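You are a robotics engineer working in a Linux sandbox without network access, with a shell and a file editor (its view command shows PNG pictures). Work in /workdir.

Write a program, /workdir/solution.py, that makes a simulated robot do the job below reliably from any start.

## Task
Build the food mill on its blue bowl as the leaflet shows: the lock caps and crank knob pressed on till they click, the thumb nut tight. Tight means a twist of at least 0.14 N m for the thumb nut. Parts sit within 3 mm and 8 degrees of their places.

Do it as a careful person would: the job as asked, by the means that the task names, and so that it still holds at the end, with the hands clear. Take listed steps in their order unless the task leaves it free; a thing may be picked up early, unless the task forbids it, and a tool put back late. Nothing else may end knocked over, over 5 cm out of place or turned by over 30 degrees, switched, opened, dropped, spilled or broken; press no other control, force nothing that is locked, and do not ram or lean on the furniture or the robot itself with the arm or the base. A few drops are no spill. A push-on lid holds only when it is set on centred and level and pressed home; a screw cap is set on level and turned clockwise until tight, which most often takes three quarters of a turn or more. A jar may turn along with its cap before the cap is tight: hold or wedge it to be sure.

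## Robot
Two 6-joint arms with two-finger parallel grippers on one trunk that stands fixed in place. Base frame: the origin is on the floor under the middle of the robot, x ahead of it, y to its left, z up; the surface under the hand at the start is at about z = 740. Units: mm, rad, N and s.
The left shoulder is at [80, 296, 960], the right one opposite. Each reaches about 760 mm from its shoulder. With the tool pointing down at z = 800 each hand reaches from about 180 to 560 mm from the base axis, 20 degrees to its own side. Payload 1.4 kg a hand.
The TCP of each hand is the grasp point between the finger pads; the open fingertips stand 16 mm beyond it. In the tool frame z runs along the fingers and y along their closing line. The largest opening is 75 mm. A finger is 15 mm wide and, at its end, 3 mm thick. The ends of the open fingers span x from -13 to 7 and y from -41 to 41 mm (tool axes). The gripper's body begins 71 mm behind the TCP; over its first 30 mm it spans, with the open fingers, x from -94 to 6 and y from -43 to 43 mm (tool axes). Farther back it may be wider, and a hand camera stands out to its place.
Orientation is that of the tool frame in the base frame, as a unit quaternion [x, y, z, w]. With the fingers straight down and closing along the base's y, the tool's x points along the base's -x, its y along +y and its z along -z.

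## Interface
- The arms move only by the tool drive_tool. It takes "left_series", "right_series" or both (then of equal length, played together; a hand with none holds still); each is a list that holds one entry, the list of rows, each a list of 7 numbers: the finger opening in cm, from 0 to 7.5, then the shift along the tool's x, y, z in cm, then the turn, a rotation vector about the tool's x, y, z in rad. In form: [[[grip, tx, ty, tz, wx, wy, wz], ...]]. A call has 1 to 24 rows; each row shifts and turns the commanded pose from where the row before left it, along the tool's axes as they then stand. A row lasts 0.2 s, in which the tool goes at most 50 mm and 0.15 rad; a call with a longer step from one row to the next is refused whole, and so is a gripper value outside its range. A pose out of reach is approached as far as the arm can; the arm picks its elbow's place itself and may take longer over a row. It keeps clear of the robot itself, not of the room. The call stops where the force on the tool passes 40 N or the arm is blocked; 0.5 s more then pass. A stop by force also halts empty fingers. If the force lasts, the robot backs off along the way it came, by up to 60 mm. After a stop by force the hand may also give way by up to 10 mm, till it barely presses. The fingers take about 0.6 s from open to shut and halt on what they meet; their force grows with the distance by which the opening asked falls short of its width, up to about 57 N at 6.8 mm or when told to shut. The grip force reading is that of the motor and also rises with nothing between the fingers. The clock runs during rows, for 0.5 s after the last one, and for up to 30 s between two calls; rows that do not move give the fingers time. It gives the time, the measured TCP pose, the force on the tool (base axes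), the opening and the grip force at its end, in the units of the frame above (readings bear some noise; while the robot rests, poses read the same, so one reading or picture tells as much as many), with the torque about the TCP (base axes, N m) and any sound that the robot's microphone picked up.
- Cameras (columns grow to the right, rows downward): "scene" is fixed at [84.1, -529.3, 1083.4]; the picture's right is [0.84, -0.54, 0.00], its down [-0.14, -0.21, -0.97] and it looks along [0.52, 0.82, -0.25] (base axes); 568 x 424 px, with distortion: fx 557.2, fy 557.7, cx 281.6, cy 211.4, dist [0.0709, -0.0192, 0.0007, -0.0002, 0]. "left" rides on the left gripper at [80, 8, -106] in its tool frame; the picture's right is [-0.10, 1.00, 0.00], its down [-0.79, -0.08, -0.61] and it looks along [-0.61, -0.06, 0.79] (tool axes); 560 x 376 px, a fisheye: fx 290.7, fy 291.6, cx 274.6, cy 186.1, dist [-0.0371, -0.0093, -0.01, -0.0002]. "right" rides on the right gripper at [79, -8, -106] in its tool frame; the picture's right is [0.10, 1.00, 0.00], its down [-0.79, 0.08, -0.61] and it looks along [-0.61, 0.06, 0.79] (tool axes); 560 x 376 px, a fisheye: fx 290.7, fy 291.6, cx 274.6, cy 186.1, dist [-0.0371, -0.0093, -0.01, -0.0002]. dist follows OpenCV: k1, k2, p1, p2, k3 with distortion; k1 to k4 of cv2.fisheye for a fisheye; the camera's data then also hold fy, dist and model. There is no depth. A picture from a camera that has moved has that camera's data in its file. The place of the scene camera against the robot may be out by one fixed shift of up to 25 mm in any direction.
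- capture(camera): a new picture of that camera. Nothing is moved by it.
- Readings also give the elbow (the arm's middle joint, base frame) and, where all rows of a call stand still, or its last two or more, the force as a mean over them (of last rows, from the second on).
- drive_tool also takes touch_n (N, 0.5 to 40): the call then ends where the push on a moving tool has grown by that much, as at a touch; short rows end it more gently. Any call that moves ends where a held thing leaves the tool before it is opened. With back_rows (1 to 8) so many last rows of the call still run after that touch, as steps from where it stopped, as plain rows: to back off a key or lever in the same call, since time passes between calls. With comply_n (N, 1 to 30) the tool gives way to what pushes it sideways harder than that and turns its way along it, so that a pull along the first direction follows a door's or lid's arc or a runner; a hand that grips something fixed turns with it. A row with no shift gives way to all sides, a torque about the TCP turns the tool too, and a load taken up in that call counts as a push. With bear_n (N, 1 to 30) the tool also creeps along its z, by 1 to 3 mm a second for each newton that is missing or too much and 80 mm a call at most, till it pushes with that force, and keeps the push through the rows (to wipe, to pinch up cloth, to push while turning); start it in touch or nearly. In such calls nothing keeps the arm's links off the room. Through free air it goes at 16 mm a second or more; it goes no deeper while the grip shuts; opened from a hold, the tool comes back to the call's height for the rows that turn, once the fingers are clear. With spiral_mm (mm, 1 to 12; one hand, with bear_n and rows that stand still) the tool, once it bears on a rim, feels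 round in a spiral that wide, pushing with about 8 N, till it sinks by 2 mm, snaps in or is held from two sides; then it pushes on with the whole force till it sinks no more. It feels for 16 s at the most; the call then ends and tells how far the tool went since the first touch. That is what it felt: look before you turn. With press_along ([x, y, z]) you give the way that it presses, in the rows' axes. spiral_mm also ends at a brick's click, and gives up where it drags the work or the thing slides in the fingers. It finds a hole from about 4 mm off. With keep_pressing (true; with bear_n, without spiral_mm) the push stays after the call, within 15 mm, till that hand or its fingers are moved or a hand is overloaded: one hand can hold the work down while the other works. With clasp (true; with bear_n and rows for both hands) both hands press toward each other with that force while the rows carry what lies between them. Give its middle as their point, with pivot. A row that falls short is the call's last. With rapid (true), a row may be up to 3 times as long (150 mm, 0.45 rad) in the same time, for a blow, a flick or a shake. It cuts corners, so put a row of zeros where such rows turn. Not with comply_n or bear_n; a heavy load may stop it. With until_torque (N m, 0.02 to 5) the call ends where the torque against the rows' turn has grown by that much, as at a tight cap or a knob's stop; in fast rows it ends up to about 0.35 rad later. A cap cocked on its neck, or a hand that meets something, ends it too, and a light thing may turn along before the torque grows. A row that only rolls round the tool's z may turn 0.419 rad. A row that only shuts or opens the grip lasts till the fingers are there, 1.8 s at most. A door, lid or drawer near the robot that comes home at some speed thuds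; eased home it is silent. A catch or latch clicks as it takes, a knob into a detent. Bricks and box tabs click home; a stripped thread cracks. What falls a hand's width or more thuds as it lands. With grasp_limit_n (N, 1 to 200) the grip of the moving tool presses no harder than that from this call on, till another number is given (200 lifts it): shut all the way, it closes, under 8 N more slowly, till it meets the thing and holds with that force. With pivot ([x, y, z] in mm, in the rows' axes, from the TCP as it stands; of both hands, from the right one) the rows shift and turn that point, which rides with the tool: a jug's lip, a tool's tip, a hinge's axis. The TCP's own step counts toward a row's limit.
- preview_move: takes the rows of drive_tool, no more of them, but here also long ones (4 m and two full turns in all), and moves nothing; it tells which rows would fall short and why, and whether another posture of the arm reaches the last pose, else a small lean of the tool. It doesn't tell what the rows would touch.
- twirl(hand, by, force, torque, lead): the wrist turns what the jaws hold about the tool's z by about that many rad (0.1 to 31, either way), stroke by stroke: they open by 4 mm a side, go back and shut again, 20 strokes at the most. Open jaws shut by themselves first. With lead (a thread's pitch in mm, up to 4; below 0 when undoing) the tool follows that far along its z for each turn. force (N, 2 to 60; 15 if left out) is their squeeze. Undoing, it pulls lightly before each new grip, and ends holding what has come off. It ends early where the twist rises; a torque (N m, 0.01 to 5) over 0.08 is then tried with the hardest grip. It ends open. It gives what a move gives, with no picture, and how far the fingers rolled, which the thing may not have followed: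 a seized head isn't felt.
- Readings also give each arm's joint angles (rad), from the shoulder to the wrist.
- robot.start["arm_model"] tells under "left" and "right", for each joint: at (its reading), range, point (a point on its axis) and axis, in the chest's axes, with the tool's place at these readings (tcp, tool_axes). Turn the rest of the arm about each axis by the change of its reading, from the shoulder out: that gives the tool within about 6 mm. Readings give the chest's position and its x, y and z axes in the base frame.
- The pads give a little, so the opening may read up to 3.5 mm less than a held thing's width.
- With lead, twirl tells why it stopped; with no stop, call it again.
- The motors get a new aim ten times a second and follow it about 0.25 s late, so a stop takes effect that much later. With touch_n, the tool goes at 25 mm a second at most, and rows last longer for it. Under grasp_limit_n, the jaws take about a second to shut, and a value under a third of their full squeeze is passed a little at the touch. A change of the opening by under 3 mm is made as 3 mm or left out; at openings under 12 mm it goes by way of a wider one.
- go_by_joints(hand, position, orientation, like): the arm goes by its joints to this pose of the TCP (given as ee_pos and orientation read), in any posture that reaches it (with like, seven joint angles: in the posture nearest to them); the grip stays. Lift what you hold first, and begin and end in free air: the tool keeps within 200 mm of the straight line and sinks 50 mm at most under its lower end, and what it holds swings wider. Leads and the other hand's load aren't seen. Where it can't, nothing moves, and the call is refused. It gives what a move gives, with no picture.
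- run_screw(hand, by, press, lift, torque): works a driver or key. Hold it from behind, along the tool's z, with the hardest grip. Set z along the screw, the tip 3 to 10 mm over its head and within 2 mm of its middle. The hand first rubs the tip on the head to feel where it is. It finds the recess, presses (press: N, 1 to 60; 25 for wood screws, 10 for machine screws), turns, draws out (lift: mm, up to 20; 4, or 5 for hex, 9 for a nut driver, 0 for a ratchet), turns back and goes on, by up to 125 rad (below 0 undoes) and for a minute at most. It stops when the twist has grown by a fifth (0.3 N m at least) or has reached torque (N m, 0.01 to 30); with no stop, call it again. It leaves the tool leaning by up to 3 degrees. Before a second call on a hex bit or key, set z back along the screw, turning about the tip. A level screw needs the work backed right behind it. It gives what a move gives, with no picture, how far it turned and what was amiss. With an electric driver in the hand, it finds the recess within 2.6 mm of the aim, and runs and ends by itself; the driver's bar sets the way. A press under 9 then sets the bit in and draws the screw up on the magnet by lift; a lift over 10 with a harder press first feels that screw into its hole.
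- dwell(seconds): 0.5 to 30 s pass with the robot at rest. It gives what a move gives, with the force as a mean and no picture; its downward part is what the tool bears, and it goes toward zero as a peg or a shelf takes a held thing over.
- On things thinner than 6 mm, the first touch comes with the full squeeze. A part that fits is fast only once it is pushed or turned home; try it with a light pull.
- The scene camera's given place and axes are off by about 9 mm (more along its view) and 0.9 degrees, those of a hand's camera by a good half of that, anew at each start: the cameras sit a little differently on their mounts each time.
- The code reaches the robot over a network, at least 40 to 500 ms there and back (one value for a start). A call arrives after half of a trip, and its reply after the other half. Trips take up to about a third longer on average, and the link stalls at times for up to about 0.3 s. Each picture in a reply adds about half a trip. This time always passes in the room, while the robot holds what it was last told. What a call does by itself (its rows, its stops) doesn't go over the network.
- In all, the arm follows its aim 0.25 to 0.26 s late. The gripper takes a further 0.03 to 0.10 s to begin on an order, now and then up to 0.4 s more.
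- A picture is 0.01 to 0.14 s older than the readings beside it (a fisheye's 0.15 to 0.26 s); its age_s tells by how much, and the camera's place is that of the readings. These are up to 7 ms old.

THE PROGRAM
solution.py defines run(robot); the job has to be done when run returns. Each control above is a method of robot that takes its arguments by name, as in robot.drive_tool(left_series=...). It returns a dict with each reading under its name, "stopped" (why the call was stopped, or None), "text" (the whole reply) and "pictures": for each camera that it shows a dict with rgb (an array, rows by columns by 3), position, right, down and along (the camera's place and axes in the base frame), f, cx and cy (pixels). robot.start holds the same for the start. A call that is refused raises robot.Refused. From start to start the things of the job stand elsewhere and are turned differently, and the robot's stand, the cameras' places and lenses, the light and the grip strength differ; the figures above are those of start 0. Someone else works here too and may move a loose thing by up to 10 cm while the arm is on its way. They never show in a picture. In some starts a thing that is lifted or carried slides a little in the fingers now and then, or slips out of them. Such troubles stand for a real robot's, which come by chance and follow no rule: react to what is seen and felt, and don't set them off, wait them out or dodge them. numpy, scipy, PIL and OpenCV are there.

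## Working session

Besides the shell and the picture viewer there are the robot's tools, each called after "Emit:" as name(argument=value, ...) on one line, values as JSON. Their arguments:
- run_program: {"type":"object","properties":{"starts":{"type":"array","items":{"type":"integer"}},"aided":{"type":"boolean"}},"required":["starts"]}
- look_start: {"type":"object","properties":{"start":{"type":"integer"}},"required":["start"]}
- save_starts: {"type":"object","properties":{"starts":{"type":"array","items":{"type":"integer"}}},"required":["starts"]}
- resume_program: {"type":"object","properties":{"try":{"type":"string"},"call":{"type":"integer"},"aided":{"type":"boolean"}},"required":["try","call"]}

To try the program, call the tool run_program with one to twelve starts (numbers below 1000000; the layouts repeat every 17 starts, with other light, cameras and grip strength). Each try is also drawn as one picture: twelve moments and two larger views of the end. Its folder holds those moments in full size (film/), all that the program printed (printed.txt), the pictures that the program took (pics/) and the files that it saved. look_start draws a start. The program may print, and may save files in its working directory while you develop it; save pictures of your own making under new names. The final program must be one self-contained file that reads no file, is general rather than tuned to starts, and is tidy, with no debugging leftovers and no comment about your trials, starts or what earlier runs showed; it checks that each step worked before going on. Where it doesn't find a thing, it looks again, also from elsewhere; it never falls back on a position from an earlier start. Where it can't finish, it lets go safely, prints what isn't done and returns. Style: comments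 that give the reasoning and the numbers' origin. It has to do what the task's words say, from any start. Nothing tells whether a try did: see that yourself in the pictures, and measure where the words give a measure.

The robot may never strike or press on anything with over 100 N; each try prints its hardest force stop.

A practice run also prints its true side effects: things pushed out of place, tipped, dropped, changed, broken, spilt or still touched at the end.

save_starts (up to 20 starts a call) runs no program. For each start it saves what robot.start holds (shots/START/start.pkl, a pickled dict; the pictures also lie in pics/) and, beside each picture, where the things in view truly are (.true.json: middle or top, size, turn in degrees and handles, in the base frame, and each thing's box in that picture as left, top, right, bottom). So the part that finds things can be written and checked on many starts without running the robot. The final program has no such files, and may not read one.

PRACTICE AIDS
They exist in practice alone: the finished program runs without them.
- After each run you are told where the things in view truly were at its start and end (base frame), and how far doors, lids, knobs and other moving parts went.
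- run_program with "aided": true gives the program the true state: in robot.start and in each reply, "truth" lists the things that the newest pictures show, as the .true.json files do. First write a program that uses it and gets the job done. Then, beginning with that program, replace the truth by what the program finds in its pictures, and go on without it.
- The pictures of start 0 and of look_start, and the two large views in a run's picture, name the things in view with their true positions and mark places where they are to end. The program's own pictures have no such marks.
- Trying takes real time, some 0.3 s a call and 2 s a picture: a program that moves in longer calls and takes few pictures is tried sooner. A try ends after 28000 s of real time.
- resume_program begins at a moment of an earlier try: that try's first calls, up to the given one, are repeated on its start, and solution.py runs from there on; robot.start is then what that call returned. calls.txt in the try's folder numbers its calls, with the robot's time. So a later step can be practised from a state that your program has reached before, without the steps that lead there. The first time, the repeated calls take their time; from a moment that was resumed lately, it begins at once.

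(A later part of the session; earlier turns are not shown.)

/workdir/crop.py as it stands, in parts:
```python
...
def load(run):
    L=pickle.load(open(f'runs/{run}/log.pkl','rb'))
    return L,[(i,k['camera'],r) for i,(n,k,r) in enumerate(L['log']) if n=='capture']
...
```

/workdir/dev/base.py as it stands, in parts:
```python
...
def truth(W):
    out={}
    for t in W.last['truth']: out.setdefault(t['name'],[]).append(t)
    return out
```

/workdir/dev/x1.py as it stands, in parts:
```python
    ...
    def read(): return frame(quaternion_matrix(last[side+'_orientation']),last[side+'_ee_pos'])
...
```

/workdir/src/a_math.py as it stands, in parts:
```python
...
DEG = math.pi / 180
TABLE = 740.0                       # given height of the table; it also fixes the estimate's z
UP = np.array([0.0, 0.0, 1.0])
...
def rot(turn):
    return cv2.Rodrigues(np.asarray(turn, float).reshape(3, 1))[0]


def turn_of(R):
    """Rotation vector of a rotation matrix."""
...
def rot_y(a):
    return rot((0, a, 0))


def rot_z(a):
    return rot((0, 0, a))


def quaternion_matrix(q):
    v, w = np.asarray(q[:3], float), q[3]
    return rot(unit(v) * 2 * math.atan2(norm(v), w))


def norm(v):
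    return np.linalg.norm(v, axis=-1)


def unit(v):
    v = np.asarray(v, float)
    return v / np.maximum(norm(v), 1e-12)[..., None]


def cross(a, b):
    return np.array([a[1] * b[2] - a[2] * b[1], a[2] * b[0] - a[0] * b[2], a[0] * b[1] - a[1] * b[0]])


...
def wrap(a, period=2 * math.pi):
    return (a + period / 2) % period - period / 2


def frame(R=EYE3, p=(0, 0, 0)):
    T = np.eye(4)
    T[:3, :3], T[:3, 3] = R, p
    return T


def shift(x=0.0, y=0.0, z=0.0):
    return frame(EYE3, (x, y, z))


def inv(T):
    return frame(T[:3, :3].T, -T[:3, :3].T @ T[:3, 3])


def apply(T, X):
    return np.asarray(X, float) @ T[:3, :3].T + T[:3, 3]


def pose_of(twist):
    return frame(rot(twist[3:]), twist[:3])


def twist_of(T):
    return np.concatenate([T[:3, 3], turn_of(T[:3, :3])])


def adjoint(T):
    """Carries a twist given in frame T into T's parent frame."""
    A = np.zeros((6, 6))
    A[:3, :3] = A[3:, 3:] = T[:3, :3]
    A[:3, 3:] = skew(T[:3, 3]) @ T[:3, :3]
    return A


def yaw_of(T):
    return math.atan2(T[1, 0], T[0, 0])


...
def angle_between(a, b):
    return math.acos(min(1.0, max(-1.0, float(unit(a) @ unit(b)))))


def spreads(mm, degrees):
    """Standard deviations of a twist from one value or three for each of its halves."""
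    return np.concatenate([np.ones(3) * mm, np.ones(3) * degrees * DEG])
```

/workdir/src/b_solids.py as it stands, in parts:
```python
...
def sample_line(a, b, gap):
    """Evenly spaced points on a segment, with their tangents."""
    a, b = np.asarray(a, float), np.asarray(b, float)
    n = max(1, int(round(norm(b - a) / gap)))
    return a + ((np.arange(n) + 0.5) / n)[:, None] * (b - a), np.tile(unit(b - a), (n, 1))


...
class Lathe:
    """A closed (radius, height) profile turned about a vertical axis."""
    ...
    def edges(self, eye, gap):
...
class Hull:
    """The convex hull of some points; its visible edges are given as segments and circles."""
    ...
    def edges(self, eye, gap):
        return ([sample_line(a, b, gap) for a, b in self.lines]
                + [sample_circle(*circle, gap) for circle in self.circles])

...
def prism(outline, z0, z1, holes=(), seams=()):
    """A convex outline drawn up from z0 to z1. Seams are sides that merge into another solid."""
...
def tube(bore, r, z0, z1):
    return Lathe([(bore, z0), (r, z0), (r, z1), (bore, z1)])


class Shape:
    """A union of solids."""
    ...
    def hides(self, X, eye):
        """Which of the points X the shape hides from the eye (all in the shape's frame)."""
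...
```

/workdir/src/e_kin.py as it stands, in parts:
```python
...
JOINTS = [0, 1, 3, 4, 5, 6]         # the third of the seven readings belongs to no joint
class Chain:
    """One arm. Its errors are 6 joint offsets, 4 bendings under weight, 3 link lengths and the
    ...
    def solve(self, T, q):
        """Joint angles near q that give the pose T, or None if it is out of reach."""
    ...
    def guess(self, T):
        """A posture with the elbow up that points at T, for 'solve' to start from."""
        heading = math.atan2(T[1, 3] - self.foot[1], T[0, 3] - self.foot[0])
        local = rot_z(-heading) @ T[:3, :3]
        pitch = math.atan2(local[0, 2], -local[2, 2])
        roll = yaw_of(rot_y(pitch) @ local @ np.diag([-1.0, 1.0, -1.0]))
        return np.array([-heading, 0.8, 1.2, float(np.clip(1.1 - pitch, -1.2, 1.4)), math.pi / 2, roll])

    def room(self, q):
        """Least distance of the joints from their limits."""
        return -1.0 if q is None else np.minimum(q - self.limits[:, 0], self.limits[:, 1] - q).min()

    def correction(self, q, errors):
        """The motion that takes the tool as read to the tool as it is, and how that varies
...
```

```bash
cd /workdir && python - <<'E'
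import pickle
P,sets=pickle.load(open('ba.pkl','rb')); print({k:round(float(v),2) for k,v in P.items()})
E
cat > src/d_sight.py <<'E'
# ----------------------------------------------------------------------------------------------
# Seeing. A thing's pose is measured by laying its model's edges over those of a picture.
# ----------------------------------------------------------------------------------------------

class View:
    """One picture of a hand's fisheye, with the states that both arms had when it was taken."""

    BINS = 8                        # edge directions told apart in the coarse search

    def __init__(self, picture, hand, states):
        self.hand, self.states = hand, states
        self.rgb = picture['rgb']
        self.focal = np.array([picture['f'], picture['fy']])
        self.centre = np.array([picture['cx'], picture['cy']])
        self.k = np.array(picture['dist'])
        self.size = np.array(self.rgb.shape[1::-1])
        # The lens blurs light, not grey values: edges lie unbiased only in the squared picture.
        self.light = cv2.GaussianBlur((self.rgb.astype(np.float32) / 255) ** 2, (0, 0), 0.6)
        steps = norm(np.diff(self.light[20:200:3, 120:440], axis=1))
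        self.grain = float(np.median(steps / (self.light[20:200:3, 121:440].mean(2) + 0.02)))
        self.strength = None

    def pixel(self, x):
        """Pixels of points in the camera's frame (OpenCV's fisheye model)."""
        r = np.maximum(np.hypot(x[..., 0], x[..., 1]), 1e-9)
        angle = np.arctan2(r, x[..., 2])
        return x[..., :2] * (angle * self.stretch(angle) / r)[..., None] * self.focal + self.centre

    def stretch(self, angle):
        t, k = np.minimum(angle, 1.25) ** 2, self.k
        return 1 + t * (k[0] + t * (k[1] + t * (k[2] + t * k[3])))

    def ray(self, uv):
        m = (np.asarray(uv, float) - self.centre) / self.focal
        r = angle = np.maximum(norm(m), 1e-9)
        for _ in range(8):
            angle = r / self.stretch(angle)
        return np.concatenate([m * (np.sin(angle) / r)[..., None], np.cos(angle)[..., None]], -1)

    def inside(self, uv):
        """Within the frame and short of the fisheye's dark rim."""
        return ((uv > 4) & (uv < self.size - 5)).all(-1) & (norm(uv - self.centre) < 268)

    def sample(self, image, uv):
        """Interpolated values at an array (rows, columns, 2) of pixels."""
        return cv2.remap(image, uv.astype(np.float32), None, cv2.INTER_LINEAR, borderMode=cv2.BORDER_REPLICATE)

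    def linearise(self, T, X):
        """Pixels of a thing's points X, and their change with a twist in the thing's frame."""
        x = apply(T, X)
        uv = self.pixel(x)
        slide = np.stack([self.pixel(x + 0.01 * T[:3, i]) - uv for i in range(3)], -1) / 0.01
        return uv, np.concatenate([slide, np.cross(X[:, None], slide)], -1)

    def edge_score(self, uv, normals):
        """Mean edge strength (0 to 1) across the normals, for many placings uv of some points."""
        if self.strength is None:
            smooth = cv2.GaussianBlur(np.log(self.light + 0.02), (0, 0), 1.0)
            gx, gy = cv2.Sobel(smooth, -1, 1, 0, scale=1 / 8), cv2.Sobel(smooth, -1, 0, 1, scale=1 / 8)
            xx, xy, yy = (gx * gx).sum(2), (gx * gy).sum(2), (gy * gy).sum(2)
            a = np.arange(self.BINS) * math.pi / self.BINS
            g = np.sqrt(np.maximum([c * c * xx + 2 * c * s * xy + s * s * yy
                                    for c, s in zip(np.cos(a).tolist(), np.sin(a).tolist())], 0))
            g = np.maximum(g - np.roll(g, self.BINS // 2, 0) - 0.3 * self.grain, 0)
            self.strength = g / (g + 0.12)
        bins = np.round(np.arctan2(normals[:, 1], normals[:, 0]) * self.BINS / math.pi).astype(int) % self.BINS
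        uv = np.clip(uv + 0.5, 0, self.size - 1).astype(int)
        return self.strength[bins, uv[..., 1], uv[..., 0]].mean(-1)

    def nearest_edges(self, uv, normals, reach):
        """For each point, how far along its normal the likeliest edge lies, and its weight."""
        steps = np.arange(-reach - 1, reach + 1.01, 0.5)
        across = uv[:, None] + steps[None, :, None] * normals[:, None]
        along = (normals[:, ::-1] * (1.1, -1.1))[:, None]
        profile = sum(self.sample(self.light, across + k * along) for k in (-1, 0, 1)) / 3
        slope, level = norm(profile[:, 2:] - profile[:, :-2]), profile[:, 1:-1].mean(2) + 0.02
        peak = (slope[:, 1:-1] >= slope[:, :-2]) & (slope[:, 1:-1] > slope[:, 2:])
        merit = peak * np.sqrt(slope / level)[:, 1:-1] * np.exp(-0.5 * (steps[2:-2] / (0.6 * reach)) ** 2)
        i, j = np.arange(len(uv)), merit.argmax(1) + 1
        a, b, c = slope[i, j - 1], slope[i, j], slope[i, j + 1]
        offset = steps[1:-1][j] + 0.25 * (a - c) / np.minimum(a - 2 * b + c, -1e-9)
        weight = np.clip((b / level[i, j] - 1.3 * self.grain - 0.01) / (0.08 + self.grain), 0, 1)
        weight *= merit.max(1) > 0
        return np.where(weight > 0, offset, 0), weight


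class Fit:
    """A shape laid over a picture. 'pose' is in the camera's frame; 'screens' lists the shapes
    that may hide it, with their poses in that frame."""

    def __init__(self, view, shape, pose, screens):
        self.view, self.shape, self.pose, self.screens = view, shape, pose, screens
        self.match = self.seen = 0.0
        self.information, self.pull = np.zeros((6, 6)), np.zeros(6)
        self.trace()

    def trace(self):
        """Lists the edge points that the camera should see, about 3 pixels apart."""
        view, T = self.view, self.pose
        eye = inv(T)[:3, 3]
        self.scale = norm(eye - self.shape.middle) / view.focal[0]          # mm a pixel
        X, tangents = self.shape.edges(eye, max(3 * self.scale, self.shape.radius / 22))
        own = np.flatnonzero(~self.shape.hides(X, eye))
        keep = own[view.inside(view.pixel(apply(T, X[own])))]
        for shape, pose in self.screens:
            into = inv(pose)
            keep = keep[~shape.hides(apply(into @ T, X[keep]), into[:3, 3])]
        self.X, self.tangents, self.seen = X[keep], tangents[keep], len(keep) / max(len(own), 1)

    def project(self):
        uv, J = self.view.linearise(self.pose, self.X)
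        along = unit(np.einsum('nij,nj->ni', J[..., :3], self.tangents))
        return uv, along[:, ::-1] * (1, -1), J

    def search(self, spread):
        """Moves to the best overlap within three deviations: first over a grid of shifts in
        the picture, then over random draws of all the other freedoms."""
        uv, normals, J = (a[::len(self.X) // 120 + 1] for a in self.project())
        to_pixels = J.mean(0)
        wander = to_pixels @ spread @ to_pixels.T + 0.01 * np.eye(2)
        gain = spread @ to_pixels.T @ np.linalg.inv(wander)
        far = np.minimum(3.2 * np.sqrt(np.diag(wander)), 90)
        stride = max(1.2, math.sqrt(far.prod()) / 40)
        grid = np.stack(np.meshgrid(*(np.arange(-(f // stride), f // stride + 1) * stride for f in far)), -1)
        twists = grid.reshape(-1, 2) @ gain.T
        values, vectors = np.linalg.eigh(spread - gain @ wander @ gain.T + gain @ gain.T)
        root = vectors * np.sqrt(np.maximum(values, 0))
        firmness = np.linalg.inv(spread)
        rng = np.random.default_rng(0)
        for shrink in (1.2, 0.6, 0.3, 0.0):
            placed = uv + (twists @ J.reshape(-1, 6).T).reshape(len(twists), -1, 2)
            score = self.view.edge_score(placed, normals) - 0.006 * (twists @ firmness * twists).sum(1)
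            best = twists[np.argsort(-score)[:6]]
            twists = np.vstack([best, np.repeat(best, 80, 0) + shrink * rng.normal(size=(80 * len(best), 6)) @ root.T])
        self.pose = self.pose @ pose_of(best[0])
        self.trace()

    def refine(self, spread):
        """Fits the pose to the edges, given its covariance beforehand. 'match' becomes the
        share of the model's edge points that lie on an edge of the picture."""
        if len(self.X) < 10:
            return self
        start, firmness = self.pose, np.linalg.inv(spread)
        _, normals, J = self.project()
        J = np.einsum('ni,nij->nj', normals, J)
        unsure = math.sqrt((J @ spread * J).sum(1).mean())
        if unsure > 1.3:
            self.search(spread)
        for reach in (3.5, 2.5, 2.0, 2.0) if unsure > 0.7 else (2.5, 2.0):
            if len(self.X) < 10:
                return self
            uv, normals, J = self.project()
            J = np.einsum('ni,nij->nj', normals, J)
            offset, weight = self.view.nearest_edges(uv, normals, reach)
            # Two edges side by side blur into one, which lies between them.
            apart = uv[:, None] - uv
            sideways = np.abs((apart * normals[:, None]).sum(2))
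            twins = ((norm(apart) < 4) & (sideways > 0.9) & (sideways < 2.8)
                     & (np.abs(normals @ normals.T) > 0.9)).any(1)
            before, step = twist_of(inv(start) @ self.pose), np.zeros(6)
            for _ in range(4):
                miss = J @ step - offset
                w = weight * np.where(twins, 0.3, 1) / (1 + (miss / (reach / 4)) ** 2) / 0.45 ** 2
                self.information = J.T @ (J * w[:, None])
                step = np.linalg.solve(self.information + firmness, J.T @ (w * offset) - firmness @ before)
            miss = J @ step - offset
            self.pose, self.pull = self.pose @ pose_of(step), J.T @ (w * miss)
            self.match = float((np.minimum(2 * weight, 1) * (np.abs(miss) < np.where(twins, 1.4, 0.9))).mean())
            if reach > 2:
                self.trace()
        return self

    def floor(self):
        """Covariance of what no number of points averages out (blur, shading, the model's own
        errors): 0.15 pixel sideways, and 0.2 pixel on the thing's size and turn."""
        sight = self.shape.middle - inv(self.pose)[:3, 3]
        share = 0.2 * self.scale / self.shape.radius
        F = np.diag([(0.15 * self.scale) ** 2] * 3 + [(1.5 * share) ** 2] * 3)
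        F[:3, :3] += share ** 2 * np.outer(sight, sight)
        A = adjoint(shift(*self.shape.middle))
        return A @ F @ A.T


E
cat > src/f_belief.py <<'E'
# ----------------------------------------------------------------------------------------------
# The estimate: one Kalman filter over the arms' errors, the cameras' mounts and every part's
# pose. Each picture of a part thus also calibrates the arm that took it.
# ----------------------------------------------------------------------------------------------

class Belief:
    def __init__(self):
        self.nodes, self.P = [], np.zeros((0, 0))

    def add(self, node, spread):
        """Gives the node its slots in the state."""
        n = len(self.P)
        node.slots = np.arange(n, n + len(spread))
        self.P = np.pad(self.P, (0, len(spread)))
        self.P[node.slots, node.slots] = np.square(spread)
        self.nodes.append(node)

    def between(self, a, b, states=None):
        """Pose of b in a's frame (None is the base frame), and how a twist of it in its own
        frame varies with the state."""
        Ta, Ja = (np.eye(4), 0) if a is None else a.locate(len(self.P), states)
        Tb, Jb = b.locate(len(self.P), states)
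        return inv(Ta) @ Tb, adjoint(inv(Tb)) @ (Jb - Ja)

    def spread(self, a, b, states=None):
        G = self.between(a, b, states)[1]
        return G @ self.P @ G.T

    def update(self, a, b, pose, information, pull=np.zeros(6), states=None):
        """Takes in that b lies at 'pose' in a's frame: an iterated Kalman step on the cost
        e'He/2 + pull'e of the twist e from that pose."""
        moved = np.zeros(len(self.P))
        for _ in range(4):
            now, G = self.between(a, b, states)
            PG = self.P @ G.T
            gain = PG @ np.linalg.inv(np.eye(6) + information @ G @ PG)
            step = -gain @ (information @ (twist_of(inv(pose) @ now) - G @ moved) + pull) - moved
            moved += step
            for node in self.nodes:
                node.nudge(step[node.slots])
            if norm(G @ step * (1, 1, 1, 100, 100, 100)) < 1:
                break
        self.P -= gain @ information @ PG.T
        self.P = (self.P + self.P.T) / 2

    def assume(self, a, b, pose, spread):
        """Takes in what contact implies; an endless spread leaves that freedom open."""
        self.update(a, b, pose, np.diag(np.asarray(spread, float) ** -2.0))

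    def loosen(self, thing, spread, about=None):
        """Admits that a thing may have moved; 'about' is the frame (in the base) of the spread."""
        A = np.eye(6) if about is None else adjoint(inv(thing.pose) @ about)
        self.P[np.ix_(thing.slots, thing.slots)] += A @ np.diag(np.square(spread)) @ A.T

    def put(self, thing, parent, pose, spread):
        """Starts a thing's estimate afresh, at a pose in the base frame."""
        thing.parent, thing.known = parent, True
        thing.local = pose if parent is None else inv(parent.pose) @ pose
        self.P[thing.slots] = self.P[:, thing.slots] = 0
        self.P[thing.slots, thing.slots] = np.square(spread)

    def attach(self, thing, parent):
        """From now on the thing moves with the parent (a hand, a part, or None)."""
        thing.local, G = self.between(parent, thing)
        thing.parent = parent
        self.P[thing.slots] = G @ self.P
        self.P[:, thing.slots] = self.P @ G.T


class Thing:
    """A rigid thing whose pose is kept in the frame of what carries it."""

    def __init__(self, belief, name, shape, spread=np.ones(6), parent=None, local=None):
        self.name, self.shape, self.parent, self.known = name, shape, parent, local is not None
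        self.local = np.eye(4) if local is None else local
        belief.add(self, spread)

    def nudge(self, twist):
        self.local = self.local @ pose_of(twist)

    def locate(self, n, states):
        T, J = (np.eye(4), np.zeros((6, n))) if self.parent is None else self.parent.locate(n, states)
        T = T @ self.local
        J[:, self.slots] = adjoint(T)
        return T, J

    def pose_at(self, states):
        return self.local if self.parent is None else self.parent.pose_at(states) @ self.local

    @property
    def pose(self):
        return self.pose_at(None)


class Tool:
    """A gripper's true frame: its reading, corrected by the arm's errors and by a small 'slack'
    for what those don't explain, which fades as the arm moves on."""

    SLACK = spreads(0.45, 0.1)

    def __init__(self, belief, chain):
        self.belief, self.chain = belief, chain
        self.errors, self.slack_at = np.zeros(24), np.zeros(6)
        self.state, self.cache = None, (None, None)
        belief.add(self, np.concatenate([chain.SPREAD, self.SLACK]))

    def nudge(self, step):
        self.errors, self.cache = self.errors + step, (None, None)

    def fade_slack(self, q):
        keep, slots, P = math.exp(-norm(q - self.slack_at) / 0.5), self.slots[18:], self.belief.P
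        P[slots] *= keep
        P[:, slots] *= keep
        P[slots, slots] += (1 - keep ** 2) * self.SLACK ** 2
        self.nudge(np.concatenate([np.zeros(18), (keep - 1) * self.errors[18:]]))
        self.slack_at = q

    def corrected(self, states):
        state = self.state if states is None else states[self]
        if self.cache[0] is not state:
            fix, J = self.chain.correction(state.q, self.errors[:18])
            T = fix @ state.read @ pose_of(self.errors[18:])
            self.cache = state, (T, np.hstack([J, adjoint(T)]))
        return self.cache[1]

    def locate(self, n, states):
        J = np.zeros((6, n))
        T, J[:, self.slots] = self.corrected(states)
        return T, J

    def pose_at(self, states):
        return self.corrected(states)[0]

    @property
    def pose(self):
        return self.pose_at(None)

    def joints_for(self, T, near=None):
        """The joint readings at which the tool truly has the pose T, or None."""
        q = self.chain.solve(T, self.chain.guess(T) if near is None else near)
        for _ in range(2):
            if q is not None:
                fix = self.chain.correction(q, self.errors[:18])[0]
                q = self.chain.solve(inv(fix) @ T @ inv(pose_of(self.errors[18:])), q)
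        return q


E
```

```text
{'b_rf': 49.05, 'b_zm': 33.08, 'b_ro': 62.39, 'b_ri': 57.09, 'b_rfi': 45.01, 'b_zf': 8.64, 'b_zmi': 33.65, 'b_h': 61.05, 'h_R': 62.85, 'h_Ri': 58.96, 'h_z': 68.18, 'h_rn': 42.88, 'h_zf1': 17.13, 'h_zf0': 17.07, 'h_rfl': 64.35, 'h_rs': 38.81, 'h_rin': 39.02, 'h_zin': 13.25, 'h_rl': 32.97, 'h_zl': 1.34, 'h_ex': 85.06, 'h_ey': 12.86, 'h_ez0': 68.26, 'h_ez1': 69.61, 'h_px': 73.28, 'h_pr': 3.68, 'h_pz': 90.29, 'r_rh': 10.29, 'r_zh': 33.42, 'r_rs': 5.34, 'r_zs': 76.98, 'r_rx': 4.52, 'r_zx': 86.91, 'r_rt': 3.07, 'r_zt': 97.68, 'd_r': 38.06, 'd_t': 0.71, 'd_rp': 5.78, 'd_h': 26.77, 'c_rh': 10.9, 'c_zh': 9.96, 'c_w': 6.58, 'c_za': 5.32, 'c_x': 47.88, 'c_rb': 8.87, 'c_rp': 3.77, 'c_zp': 24.18, 'c_ri': 4.36, 'br_l': 84.36, 'br_w': 10.94, 'br_h': 9.36, 'br_r0': 5.62, 'br_r1': 3.95, 'br_x': 73.03, 'n_rn': 7.41, 'n_zn': 12.77, 'n_r': 13.19, 'n_h': 20.45, 'cap_r': 7.81, 'cap_h': 15.08, 'co_ri': 5.89, 'co_r': 10.56, 'co_h': 9.26, 's_ri': 6.85, 's_r': 7.43, 's_h': 19.18, 'k_r': 10.54, 'k_h': 30.22}
```

```bash
cd /workdir && cat > src/c_parts.py <<'E'
# ----------------------------------------------------------------------------------------------
# Models of the parts and of the gripper, measured from close pictures. A part's origin is the
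# middle of its foot as it stands in the finished mill, with z up along its bore.
# ----------------------------------------------------------------------------------------------

def build_shapes(P):
    p = type('p', (), P)
    ear = lambda s: prism([(s * 62, -p.h_ey), (s * p.h_ex, -p.h_ey), (s * p.h_ex, p.h_ey), (s * 62, p.h_ey)], p.h_ez0, p.h_ez1, seams=(3,))
    return {
        'bowl': Shape(Lathe([(0, 0), (p.b_rf, 0), (p.b_ro, p.b_zm), (p.b_ro, p.b_h), (p.b_ri, p.b_h), (p.b_ri, p.b_zmi), (p.b_rfi, p.b_zf), (0, p.b_zf)])),
        'hopper': Shape(Lathe([(p.h_rl, 0), (p.h_rs, 0), (p.h_rs, p.h_zf0), (p.h_rfl, p.h_zf0), (p.h_rfl, p.h_zf1), (p.h_rn, p.h_zf1), (p.h_R, p.h_z), (p.h_Ri, p.h_z), (p.h_rin, p.h_zin), (p.h_rin, p.h_zl), (p.h_rl, p.h_zl)], soft=(5,)),
                        ear(1), ear(-1), rod(p.h_pr, p.h_ez1, p.h_pz, (p.h_px, 0), (1,)), rod(p.h_pr, p.h_ez1, p.h_pz, (-p.h_px, 0), (1,))),
        'disc': Shape(Lathe([(0, 0), (p.d_r, 0), (p.d_r, p.d_t), (p.d_rp, p.d_t), (p.d_rp, p.d_h), (0, p.d_h)], soft=(3,))),
        'rotor': Shape(Lathe([(0, 0), (p.r_rh, 0), (p.r_rh, p.r_zh), (p.r_rs, p.r_zh), (p.r_rs, p.r_zs), (p.r_rx, p.r_zs), (p.r_rx, p.r_zx), (p.r_rt, p.r_zx), (p.r_rt, p.r_zt), (0, p.r_zt)], soft=(1, 3, 5, 7))),
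        'spring': Shape(tube(p.s_ri, p.s_r, 0, p.s_h)),
        'collar': Shape(tube(p.co_ri, p.co_r, 0, p.co_h)),
        'bridge': Shape(bar(-p.br_l, p.br_l, p.br_w, 0, p.br_h, [(0, p.br_r0), (p.br_x, p.br_r1), (-p.br_x, p.br_r1)])),
        'cap': Shape(rod(p.cap_r, 0, p.cap_h)),
        'crank': Shape(tube(p.c_ri, p.c_rh, 0, p.c_zh), bar(9, p.c_x - 5, p.c_w, 0, p.c_za, seams=(1, 3)), rod(p.c_rb, 0, p.c_za, (p.c_x, 0)), rod(p.c_rp, p.c_za, p.c_zp, (p.c_x, 0), (1,))),
        'nut': Shape(Lathe([(0, 0), (p.n_rn, 0), (p.n_rn, p.n_zn), (p.n_r, p.n_zn), (p.n_r, p.n_h), (0, p.n_h)])),
        'knob': Shape(rod(p.k_r, 0, p.k_h)),
    }


SIZES = dict(b_rf=49.3, b_zm=33, b_ro=62.7, b_ri=57.3, b_rfi=45, b_zf=8, b_zmi=33.6, b_h=62, h_R=62.5, h_Ri=59, h_z=69, h_rn=42.8, h_zf1=17, h_zf0=14, h_rfl=64, h_rs=41, h_rin=39, h_zin=13.3, h_rl=33, h_zl=3, h_ex=85, h_ey=13, h_ez0=65, h_ez1=70, h_px=73.3, h_pr=3.7, h_pz=92,
             r_rh=10.3, r_zh=34, r_rs=5.4, r_zs=77, r_rx=4.5, r_zx=87, r_rt=3, r_zt=99, d_r=38, d_t=2, d_rp=5.7, d_h=28.5, c_rh=11.2, c_zh=10, c_w=6.6, c_za=6, c_x=48, c_rb=8.5, c_rp=3.8, c_zp=25.5, c_ri=4.5,
             br_l=84, br_w=11, br_h=10, br_r0=5.9, br_r1=4.1, br_x=73.3, n_rn=7.4, n_zn=12.8, n_r=13.3, n_h=21.5, cap_r=8.3, cap_h=16.5, co_ri=6, co_r=11, co_h=10, s_ri=6, s_r=7.7, s_h=20, k_r=11, k_h=31.5)
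SHAPES = build_shapes(SIZES)

# A finger in the tool's frame, from its inner face outward. Sections: (z, back x, thickness).
FINGER_FRONT = 6.5
FINGER_SECTIONS = [(16, -5.7, 2.65), (-10.3, -30, 7.1), (-40, -62, 19.3), (-56, -94, 26)]


def finger_shape(side):
    corners = [[(x, side * y, z) for x in (FINGER_FRONT, back) for y in (0, thick)]
               for z, back, thick in FINGER_SECTIONS]
    # Grown by 1 mm, so that no edge is looked for right beside the finger's own.
    return Shape(*(Hull(a + b, grow=1.0) for a, b in zip(corners, corners[1:])))


def finger_cloud(side):
    """Points along a finger's four long edges, 3 mm apart near its tip."""
    z = -np.concatenate([np.arange(-16, 10, 3), np.arange(10, 57, 5.75)])
    depth, back, thick = np.array(FINGER_SECTIONS).T
    back, thick = np.interp(-z, -depth, back), np.interp(-z, -depth, thick)
    return np.vstack([np.column_stack([back + (FINGER_FRONT - back) * k, side * y, z])
                      for k in (0, 0.5, 1) for y in (0 * z, thick)])


FINGERS = {side: finger_shape(side) for side in (1, -1)}
FINGER_CLOUDS = {side: finger_cloud(side) for side in (1, -1)}
PALM = Shape(Hull(list(itertools.product((-94, 7), (-50, 50), (-56, -100))), grow=1.0))
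PALM_CLOUD = np.array([(x, y, -58) for x in np.linspace(-94, 7, 9) for y in np.linspace(-45, 45, 9)])
# Balls (centres, radius) about the camera with its rod, and about the motor and the wrist.
HAND_BALLS = [(np.array([(80, -10, -106), (80, 10, -106), (90, 0, -120), (45, 0, -115)]), 24.0),
              (np.array([(-43, 0, -105), (-43, 0, -140), (-43, 0, -175)]), 45.0)]


def gripper_shapes(T, opening):
    return [(FINGERS[s], T @ shift(y=s * opening / 2)) for s in (1, -1)] + [(PALM, T)]


def gripper_cloud(opening):
    return np.vstack([FINGER_CLOUDS[s] + (0, s * opening / 2, 0) for s in (1, -1)] + [PALM_CLOUD])


class FingerOutline:
    """The open fingers' outline as their own camera sees it: the outer edge, the tip, and the
    inner face's back edge."""

    middle, radius = np.array([0.0, 0.0, -10.0]), 45.0

    def __init__(self, opening):
        self.half = opening / 2

    def edges(self, eye, gap):
        outer = [(FINGER_FRONT, 2.95, 14), (FINGER_FRONT, 7.1, -10.3), (FINGER_FRONT, 22.2, -47)]
        inner = [(-8.6, 0, 13), (-13.4, 0, 8), (-19.7, 0, 0), (-25.8, 0, -10), (-32.2, 0, -20)]
        tip = [(FINGER_FRONT, 0.8, 16), (FINGER_FRONT, 2.0, 16)]
        found = []
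        for line, step in ((outer, 2.0), (inner, 2.0), (tip, 0.4)):
            for side in (1, -1):
                X = (np.array(line) + (0, self.half, 0)) * (1, side, 1)
                found += [sample_line(a, b, step) for a, b in zip(X, X[1:])]
        return np.vstack([e[0] for e in found]), np.vstack([e[1] for e in found])

    def hides(self, X, eye):
        return np.zeros(len(X), bool)


E
cat > src/g_hand.py <<'E'
# ----------------------------------------------------------------------------------------------
# Moving. Poses given to a hand are true poses; it works out the readings that belong to them.
# ----------------------------------------------------------------------------------------------

class Setback(Exception):
    """A step didn't go as planned; the text says what was seen or felt."""


class Reading:
    def __init__(self, read, q, opening):
        self.read, self.q, self.opening = read, q, opening


def camera_pose(picture):
    u, _, vt = np.linalg.svd(np.array([picture['right'], picture['down'], picture['along']]).T)
    return frame(u @ vt, picture['position'])


def aimed(heading, pitch):
    """The tool pointing down, then leaned forward by pitch and turned to the heading. The
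    fingers close across the heading, and the camera is behind them."""
    return rot_z(heading) @ rot_y(-pitch) @ np.diag([-1.0, 1.0, -1.0])


def raised(T, by):
    return shift(z=by) @ T


class Hand(Tool):
    ROW_MM, ROW_RAD = 36.0, 0.12    # safely under a row's limits of 50 mm and 0.15 rad
    # At rest in free air, friction keeps each joint within about this much of its aim.
    LAG = np.array([0.3, 0.7, 0.8, 1.0, 0.9, 1.0]) * DEG

    def __init__(self, cell, side):
        start = cell.robot.start
        super().__init__(cell.belief, Chain(start['arm_model'][side], np.array(start['chest position'])))
        self.cell, self.side, self.load = cell, side, None
        self.take_in(start)
        self.aim, self.grip = self.state.q, self.state.opening
        self.given_mount = inv(self.state.read) @ camera_pose(start['pictures'][side])
        # "A good half" of 9 mm and 0.9 degrees, more along the view.
        self.camera = Thing(cell.belief, 'camera', None, spreads((3.2, 3.2, 6.0), 0.4), self, self.given_mount)

    def take_in(self, reply):
        key = self.side + '_'
        if key + 'ee_pos' in reply:
            self.set_reading(frame(quaternion_matrix(reply[key + 'orientation']), reply[key + 'ee_pos']),
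                             np.array(reply[key + 'joint angles'])[JOINTS], reply[key + 'opening'])
            self.force = np.array(reply.get(key + 'mean force', reply[key + 'wrist_force']))
            self.torque = np.array(reply[key + 'torque'])

    def set_reading(self, read, near, opening):
        q = self.chain.solve(read, near)
        self.state = Reading(read, near if q is None else q, opening)

    def heading_to(self, point):
        return math.atan2(point[1] - self.chain.foot[1], point[0] - self.chain.foot[0])

    def reach(self, T, near=None, room=3 * DEG):
        """Joint readings for the pose, if they are clear of the limits."""
        q = self.joints_for(T, near)
        return q if self.chain.room(q) > room else None

    def divide(self, q0, q1, pace=1.0):
        """Postures from q0 (left out) to q1 that lie at most a row apart."""
        n = 1
        while True:
            path = [q0 + (q1 - q0) * (i / n) for i in range(n + 1)]
            poses = [self.chain.pose(q) for q in path]
            steps = np.array([twist_of(inv(a) @ b) for a, b in zip(poses, poses[1:])])
            longest = max(norm(steps[:, :3]).max() / self.ROW_MM, norm(steps[:, 3:]).max() / self.ROW_RAD) / pace
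            if longest <= 1:
                return path[1:]
            n = max(n + 1, math.ceil(n * longest))

    def drive(self, path, wait=0, **options):
        """Moves the aim through the postures, then stands for 'wait' rows, in which the
        joints creep closer to it. Gives the reply; a stop leaves the aim where the arm is."""
        path = list(path)
        path += [path[-1] if path else self.aim] * wait
        grip = float(np.clip(self.grip, 0, 75)) / 10
        calls = math.ceil(len(path) / 24)
        for chunk in np.array_split(np.array(path), calls):
            poses = [self.chain.pose(q) for q in [self.aim, *chunk]]
            rows = [[grip] + (twist_of(inv(a) @ b) * (0.1, 0.1, 0.1, 1, 1, 1)).round(6).tolist()
                    for a, b in zip(poses, poses[1:])]
            reply = self.cell.call('drive_tool', **{self.side + '_series': [rows]}, **options)
            self.aim = chunk[-1]
            self.halted = reply['stopped'] or ('out of reach' in reply['text'] and 'out of reach')
            if self.halted or 'bear_n' in options or 'comply_n' in options:
                self.aim = self.state.q
                break
        return reply

    def follow(self, path, wait=2):
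        """A move through free air, which nothing should stop."""
        self.drive(path, wait)
        if self.halted:
            raise Setback(f'the {self.side} arm was stopped: {self.halted}')
        if wait > 1:
            self.aim = self.state.q + np.clip(self.aim - self.state.q, -self.LAG, self.LAG)

    def straight(self, T, step, start=None):
        """Postures along the straight line to T, the last one at T."""
        q = self.state.q if start is None else start
        T0 = self.chain.correction(q, self.errors[:18])[0] @ self.chain.pose(q) @ pose_of(self.errors[18:])
        turn, way = turn_of(T0[:3, :3].T @ T[:3, :3]), T[:3, 3] - T0[:3, 3]
        n = max(1, math.ceil(max(norm(way) / step, norm(turn) / (0.8 * self.ROW_RAD))))
        path = []
        for i in range(1, n + 1):
            q = self.reach(frame(T0[:3, :3] @ rot(turn * i / n), T0[:3, 3] + way * i / n), q, 0.3 * DEG)
            if q is None:
                raise Setback(f'a pose is out of the {self.side} arm\'s reach')
            path.append(q)
        return path

    def keeping_lag(self, path):
        """The aims for a short path: joints that go on keep their lead, so nothing jumps."""
        return [q + self.aim - self.state.q for q in path]

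    def line(self, T, step=20.0, wait=2):
        self.follow(self.keeping_lag(self.straight(T, step)), wait)

    def miss(self, T, point=(0, 0, 0)):
        """How far a point of the tool's frame is from where the pose T would have it."""
        return apply(T, point) - apply(self.pose, point)

    def settle(self, T, point=(0, 0, 0), within=0.7, tries=5):
        """Corrects for friction until the point is there. A joint that breaks loose overshoots,
        so only part of the error is asked for each time."""
        for _ in range(tries):
            miss = self.miss(T, point)
            askew = norm(turn_of(T[:3, :3] @ self.pose[:3, :3].T))
            if norm(miss[:2]) < within and abs(miss[2]) < 1.5 * within and askew < 1.0 * DEG:
                return True
            goal = self.straight(T, 1e3)[-1]
            self.follow(self.divide(self.aim, self.aim + 0.7 * (goal - self.state.q)))
        return False

    def set_grip(self, opening, **options):
        self.grip = opening
        return self.drive([], 1, **options)

    def photograph(self):
        picture = self.cell.call('capture', camera=self.side)['pictures'][self.side]
        # The camera's place is given with more digits than the tool's.
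        self.set_reading(camera_pose(picture) @ inv(self.given_mount), self.state.q, self.state.opening)
        return View(picture, self, {hand: hand.state for hand in self.cell.hands})


E
cat > src/h_cell.py <<'E'
# ----------------------------------------------------------------------------------------------
# The work cell: both hands, the parts, and what must be kept clear of.
# ----------------------------------------------------------------------------------------------

PARTS = ['bowl', 'hopper', 'disc', 'rotor', 'spring', 'collar', 'bridge', 'cap', 'cap', 'crank', 'nut', 'knob']


class Cell:
    def __init__(self, robot):
        self.robot, self.belief = robot, Belief()
        self.left, self.right = self.hands = Hand(self, 'left'), Hand(self, 'right')
        self.parts = [Thing(self.belief, name, SHAPES[name]) for name in PARTS]
        self.clutter = []           # (shape, pose) of other things on the table
        self.wall = 600.0

    def call(self, control, **arguments):
        reply = getattr(self.robot, control)(**arguments)
        for hand in self.hands:
            hand.take_in(reply)
        return reply

    def part(self, name):
        return next(p for p in self.parts if p.name == name)

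    # ---- measuring

    def screens(self, view, but=()):
        """All shapes that may hide something, in the camera's frame."""
        into = inv(view.hand.camera.pose_at(view.states))
        found = [(p.shape, into @ p.pose_at(view.states)) for p in self.parts if p.known and p not in but]
        for hand, state in view.states.items():
            found += gripper_shapes(into @ hand.pose_at(view.states), state.opening)
        return found

    def take_fit(self, view, node, fit):
        blunt = np.linalg.inv(np.eye(6) + fit.information @ fit.floor())
        self.belief.update(view.hand.camera, node, fit.pose, blunt @ fit.information, blunt @ fit.pull, view.states)

    def fit(self, view, node, shape, screens):
        pose, G = self.belief.between(view.hand.camera, node, view.states)
        fit = Fit(view, shape, pose, screens)
        return fit.refine(G @ self.belief.P @ G.T + fit.floor())

    def measure_fingers(self, view):
        fit = self.fit(view, view.hand, FingerOutline(view.states[view.hand].opening), [])
        if fit.match > 0.6:
            self.take_fit(view, view.hand, fit)
        return fit

    def measure(self, view, things):
        """Fits the things in turn and takes in the good fits; gives all the fits."""
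        for hand, state in view.states.items():
            hand.fade_slack(state.q)
        fits = {}
        for thing in things:
            fit = fits[thing] = self.fit(view, thing, thing.shape, self.screens(view, [thing]))
            fit.good = fit.match > 0.4 and fit.seen > 0.25
            if fit.good:
                self.take_fit(view, thing, fit)
        return fits

    def look(self, hand, first=()):
        """Takes a picture and measures the named things, after the large ones nearby."""
        view = hand.photograph()
        eye = hand.camera.pose
        near = [p for p in self.parts if p.known and p not in first and p.shape.radius > 30
                and norm(p.pose[:3, 3] - eye[:3, 3]) < 400 and angle_between(p.pose[:3, 3] - eye[:3, 3], eye[:3, 2]) < 55 * DEG]
        view.fits = self.measure(view, near + list(first))
        return view

    # ---- keeping clear

    def obstacles(self, but=()):
        """Shapes that stand in the way, with the inverse of their poses."""
        found = [(p.shape, p.pose) for p in self.parts if p.known and p not in but and not isinstance(p.parent, Hand)]
        return [(shape, inv(pose)) for shape, pose in found + self.clutter]

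    def clearance(self, T, opening, obstacles, load=None, enough=25.0, table=True):
        """Least distance of a gripper at T, and of the points 'load' in its frame, from the room."""
        cloud = gripper_cloud(opening) if load is None else np.vstack([gripper_cloud(opening), load])
        least = enough
        for points, radius in [(cloud, 0.0)] + HAND_BALLS:
            X = apply(T, points)
            least = min(least, self.wall - X[:, 1].max() - radius)
            if table or radius:
                least = min(least, X[:, 2].min() - TABLE - radius)
            centre = X.mean(0)
            size = norm(X - centre).max() + radius
            for shape, into in obstacles:
                if norm(apply(into, centre) - shape.middle) < size + shape.radius + least:
                    least = min(least, shape.clearance(apply(into, X), least + radius) - radius)
        return least

    def load_points(self, hand):
        return None if hand.load is None else apply(hand.load.local, hand.load.shape.points)

    def travel(self, hand, T, grip=None, wait=2):
        """Goes to T: directly by the joints if that is clear, else over the lowest clear height."""
        goal = hand.reach(T)
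        if goal is None:
            raise Setback(f'a pose is out of the {hand.side} arm\'s reach')
        obstacles, load, start = self.obstacles(), self.load_points(hand), hand.pose
        opening = max(hand.state.opening, grip or 0)
        ends = [self.clearance(P, opening, obstacles, load) for P in (start, T)]
        best = None
        for height in (0, 790, 820, 850, 880, 910, 940, 970):
            stations = [hand.state.q] + [self.above(hand, P, height) for P in (start, T) if P[2, 3] < height - 5] + [goal]
            if any(q is None for q in stations):
                continue
            path = [q for a, b in zip(stations, stations[1:]) for q in hand.divide(a, b)]
            spare = 25.0
            for q in path[:-1]:
                P = hand.chain.correction(q, hand.errors[:18])[0] @ hand.chain.pose(q)
                # Under way the joints trail by up to 15 mm; near the ends, the ends' room must do.
                wanted = min([18.0] + [end - 2 + 0.15 * norm(P[:3, 3] - E[:3, 3]) for end, E in zip(ends, (start, T))])
                spare = min(spare, self.clearance(P, opening, obstacles, load) - wanted)
                if best is not None and spare < best[0]:
                    break
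            if best is None or spare > best[0]:
                best = spare, stations
            if spare >= 0:
                break
        if best[0] < -12:
            raise Setback(f'no clear way for the {hand.side} arm')
        stations = [hand.aim] + best[1][1:]
        if grip is not None:
            hand.grip = grip
        hand.follow([q for a, b in zip(stations, stations[1:]) for q in hand.divide(a, b)], wait)

    def above(self, hand, T, height):
        """A posture over T at that height, drawn in toward the arm's foot as far as its reach asks."""
        inward = unit((hand.chain.foot - T[:3, 3]) * (1, 1, 0))
        for back in (0, 25, 50, 80, 120):
            q = hand.reach(shift(*(inward * back + UP * (height - T[2, 3]))) @ T)
            if q is not None:
                return q
        return None

    def viewpoint(self, hand, point, distance, pitch, heading=None, off=22 * DEG):
        """A tool pose that has the point in the free part of the picture, 'off' from the tool's z."""
        R = aimed(hand.heading_to(point) if heading is None else heading, pitch)
        sight = R @ (-math.sin(off), 0, math.cos(off))
        return frame(R, point - distance * sight - R @ hand.camera.local[:3, 3])


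E
cat > dev/debug.py <<'E'
import pickle, time
np.set_printoptions(precision=2, suppress=True, linewidth=200)
TRUE={'mill bowl':'bowl','mill hopper':'hopper','sieve disc':'disc','mill rotor':'rotor','rotor spring':'spring','spring collar':'collar','mill bridge':'bridge','lock cap':'cap','mill crank':'crank','thumb nut':'nut','crank knob':'knob'}
def true_pose(t):
    T=frame(rot_z(t['yaw']*DEG),[t['centre'][0],t['centre'][1],TABLE]); n=TRUE[t['name']]
    if n=='crank': T=T@shift(-22)
    if n=='knob': T=T@frame(rot_y(math.pi/2),[-15.75,0,11])
    return T
class Recorder:
    def __init__(s,robot): s.robot=robot; s.start=robot.start; s.log=[]; s.Refused=robot.Refused; s.truth={}; s.note(robot.start)
    def note(s,r):
        s.newest=r.get('truth',getattr(s,'newest',[]))
        for t in r.get('truth',[]): s.truth[(t['name'],tuple(t['centre']))]=t
    def __getattr__(s,name):
        def f(**kw):
            r=getattr(s.robot,name)(**kw); s.log.append((name,kw,r)); s.note(r); return r
        return f
    def save(s): pickle.dump(dict(start=s.start,log=s.log),open('log.pkl','wb'))
def overlay(view,fits,k=2):
    im=cv2.resize(np.uint8(255*(view.rgb[:,:,::-1]/255)**0.75),None,fx=k,fy=k,interpolation=cv2.INTER_CUBIC)
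    for th,f in fits.items():
        if len(f.X)==0: continue
        uv=view.pixel(apply(f.pose,f.X)); col=(0,255,0) if getattr(f,'good',True) else (0,0,255)
        for p in uv: cv2.circle(im,tuple(np.int32(((p+.5)*k-.5)*8)),6,col,-1,cv2.LINE_AA,3)
        cv2.putText(im,'%.2f'%f.match,tuple(np.int32(uv.min(0)*k)),0,.4,(255,0,0))
    return im
def sheet(ims,n,fn='v/a.png'):
    ims=list(ims)
    while len(ims)%n: ims.append(ims[0]*0)
    cv2.imwrite(fn,np.vstack([np.hstack(ims[i:i+n]) for i in range(0,len(ims),n)]))
def init_truth(cell,truths,noise=0):
    free=list(cell.parts)
    for t in truths:
        if t['name'] not in TRUE: continue
        p=next((p for p in free if p.name==TRUE[t['name']]),None)
        if p is None: continue
        free.remove(p); T=true_pose(t)
        cell.belief.put(p,None,T,np.full(6,1e-3)); cell.belief.loosen(p,spreads((2,2,.15),(.1,.1,2)),shift(*T[:3,3]))
def replay(run):
    """cell with a fake robot, and the run's views"""
    L=pickle.load(open(f'/workdir/runs/{run}/log.pkl','rb'))
    class R: start=L['start']
    cell=Cell(R); V=[]; T={}
    for t in L['start'].get('truth',[]): T[(t['name'],tuple(t['centre']))]=t
    for i,(n,k,r) in enumerate(L['log']):
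        for t in r.get('truth',[]): T[(t['name'],tuple(t['centre']))]=t
        if n=='capture':
            R.capture=lambda **kw:r; v=getattr(cell,k['camera']).photograph(); v.truth=r.get('truth'); v.index=i; V.append(v)
        else:
            for h in cell.hands: h.take_in(r)
    return cell,V,list(T.values())
E
cat > lib.py <<'E'
import glob
for _f in sorted(glob.glob('/workdir/src/*.py'))+['/workdir/dev/debug.py']: exec(compile(open(_f).read(),_f,'exec'))
E
cat > t15.py <<'E'
exec(open('lib.py').read())
import sys
cell,V,T=replay(sys.argv[1]); init_truth(cell,T); print(len(V),[p.name for p in cell.parts if not p.known])
ims=[];t0=time.time()
for i,v in enumerate(V):
    if v.states[v.hand].opening>25 and i%10==0: f=cell.measure_fingers(v); print('  fingers',f.match,twist_of(inv(v.hand.given_mount)@v.hand.camera.local)/spreads(1,1))
    eye=v.hand.camera.pose_at(v.states)
    th=[p for p in cell.parts if p.known and angle_between(p.pose[:3,3]-eye[:3,3],eye[:3,2])<55*DEG and norm(p.pose[:3,3]-eye[:3,3])<400]
    th.sort(key=lambda p:-p.shape.radius/norm(p.pose[:3,3]-eye[:3,3]))
    before={p:v.pixel(apply(inv(eye),p.pose[:3,3])) for p in th}
    fits=cell.measure(v,th)
    if i<4 or i%8==0: print(i,v.hand.side,'grain %.3f'%v.grain,' '.join('%s %.2f/%.1f(%.1f)'%(p.name,f.match,f.seen,norm(v.pixel(f.pose[:3,3])-before[p])) for p,f in fits.items() if f.seen>.2))
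    if i in (0,9,30,60): ims.append(overlay(v,fits)[:500,100:1000])
print('time',(time.time()-t0)/len(V))
for h in cell.hands: print(h.errors[:18]/np.r_[[DEG]*10,[1]*6,DEG,DEG])
for t in T:
    if t['name'] in TRUE:
        P=true_pose(t); p=min((p for p in cell.parts if p.name==TRUE[t['name']]),key=lambda p:norm(p.pose[:3,3]-P[:3,3])); print(p.name,p.pose[:3,3]-P[:3,3],round(wrap(yaw_of(p.pose)-yaw_of(P))/DEG,1),end='; ')
sheet(ims,2)
E
python t15.py 006_start0
```

```text
98 []
  fingers 0.9901208281517029 [-0.4  -3.41 -5.57  0.37  0.27  0.44]
0 left grain 0.016 crank 0.84/0.5(10.8) nut 0.72/1.0(7.9) spring 0.73/1.0(8.5) collar 0.83/1.0(6.9) cap 0.88/1.0(8.0)
1 left grain 0.018 bridge 0.97/1.0(3.3) bowl 0.80/0.9(1.8) knob 0.98/1.0(1.4) nut 0.85/1.0(1.9) cap 0.92/0.4(3.4) cap 0.91/1.0(2.4)
2 left grain 0.027 hopper 0.80/0.9(1.2) bowl 0.76/1.0(1.4) collar 0.88/0.5(1.5)
3 left grain 0.023 hopper 0.71/1.0(1.8) bowl 0.77/0.9(1.0) nut 0.77/1.0(0.5) cap 0.82/1.0(1.3) collar 0.96/1.0(0.8)
8 left grain 0.022 hopper 0.83/0.5(0.5) bowl 0.80/1.0(0.4) nut 0.75/1.0(0.5) knob 0.65/0.8(0.1) cap 0.92/1.0(0.2)
  fingers 0.9727272987365723 [-1.15 -3.37 -5.54  0.4   0.56  0.46]
16 left grain 0.017 bridge 0.93/0.8(1.7) bowl 0.79/0.6(0.9) rotor 0.78/1.0(0.9) disc 0.97/0.9(0.7)
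  fingers 0.9545454382896423 [-0.87 -3.59 -5.6   0.3   0.45  0.44]
24 left grain 0.023 bowl 0.85/1.0(1.2) nut 0.55/1.0(1.5) cap 1.00/1.0(1.3) collar 0.94/1.0(1.4)
  fingers 0.9909090995788574 [-0.96 -3.68 -5.63  0.27  0.49  0.42]
32 left grain 0.015 bridge 0.92/0.5(0.4) rotor 0.80/1.0(0.4) disc 0.95/1.0(0.4) nut 0.81/1.0(0.5) cap 0.95/1.0(0.6) collar 0.89/1.0(0.7)
  fingers 0.9727272987365723 [-1.   -3.79 -5.7   0.22  0.51  0.4 ]
40 left grain 0.020 bowl 0.77/0.9(1.0) rotor 0.85/1.0(0.7) nut 0.93/1.0(0.5) knob 0.80/1.0(0.3) collar 0.94/0.9(0.8) cap 0.93/1.0(0.2)
48 right grain 0.019 bridge 0.97/0.7(5.7) disc 0.94/1.0(5.3)
  fingers 0.9668835997581482 [-4.    1.38 10.    0.08  0.24 -0.33]
56 right grain 0.014 bridge 0.90/1.0(1.8) knob 0.89/1.0(1.7) cap 0.96/1.0(1.7)
  fingers 1.0 [-3.91  1.34  9.85  0.04  0.2  -0.38]
64 right grain 0.017 
  fingers 0.9909090995788574 [-4.14  1.45  9.85  0.09  0.3  -0.39]
72 right grain 0.014 bridge 0.91/1.0(2.2) nut 0.86/1.0(2.4) cap 0.84/1.0(2.6)
  fingers 0.9534221291542053 [-3.99  1.38  9.9   0.06  0.24 -0.4 ]
80 right grain 0.013 disc 0.91/1.0(1.6)
88 right grain 0.021 bridge 0.94/0.8(1.1)
  fingers 0.9675130844116211 [-3.94  1.4   9.91  0.07  0.22 -0.38]
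96 right grain 0.016 
time 0.041158179847561586
[ 0.71  0.9   0.06  0.41  2.18  1.38  0.03 -0.01  0.54  1.37  1.12  1.88 -0.61  0.79  0.3   1.83 -0.12 -1.  ]
[ 0.34  1.34 -0.2   1.48  0.85  3.8   0.02  0.09  0.38  1.18 -0.26  1.08 -0.66  8.1  -3.89  1.48  0.07 -1.46]
bowl [ 0.44  0.62 -0.32] -0.0; hopper [1.22 1.05 0.03] -0.1; disc [-0.61 -0.81 -0.11] -0.0; rotor [-0.3  -0.48  0.01] 0.0; spring [-0.47  0.98  0.13] 0.0; collar [-1.08  0.87  0.17] -0.0; bridge [-0.31 -0.63  0.37] -0.3; crank [2.05 1.26 0.02] 1.2; cap [-0.02 -0.82 -0.12] -0.0; cap [-0.72  0.31 -0.2 ] -0.0; nut [-0.5  -0.32 -0.16] 0.0; knob [-1.07 -0.71  0.16] 179.9; 
```

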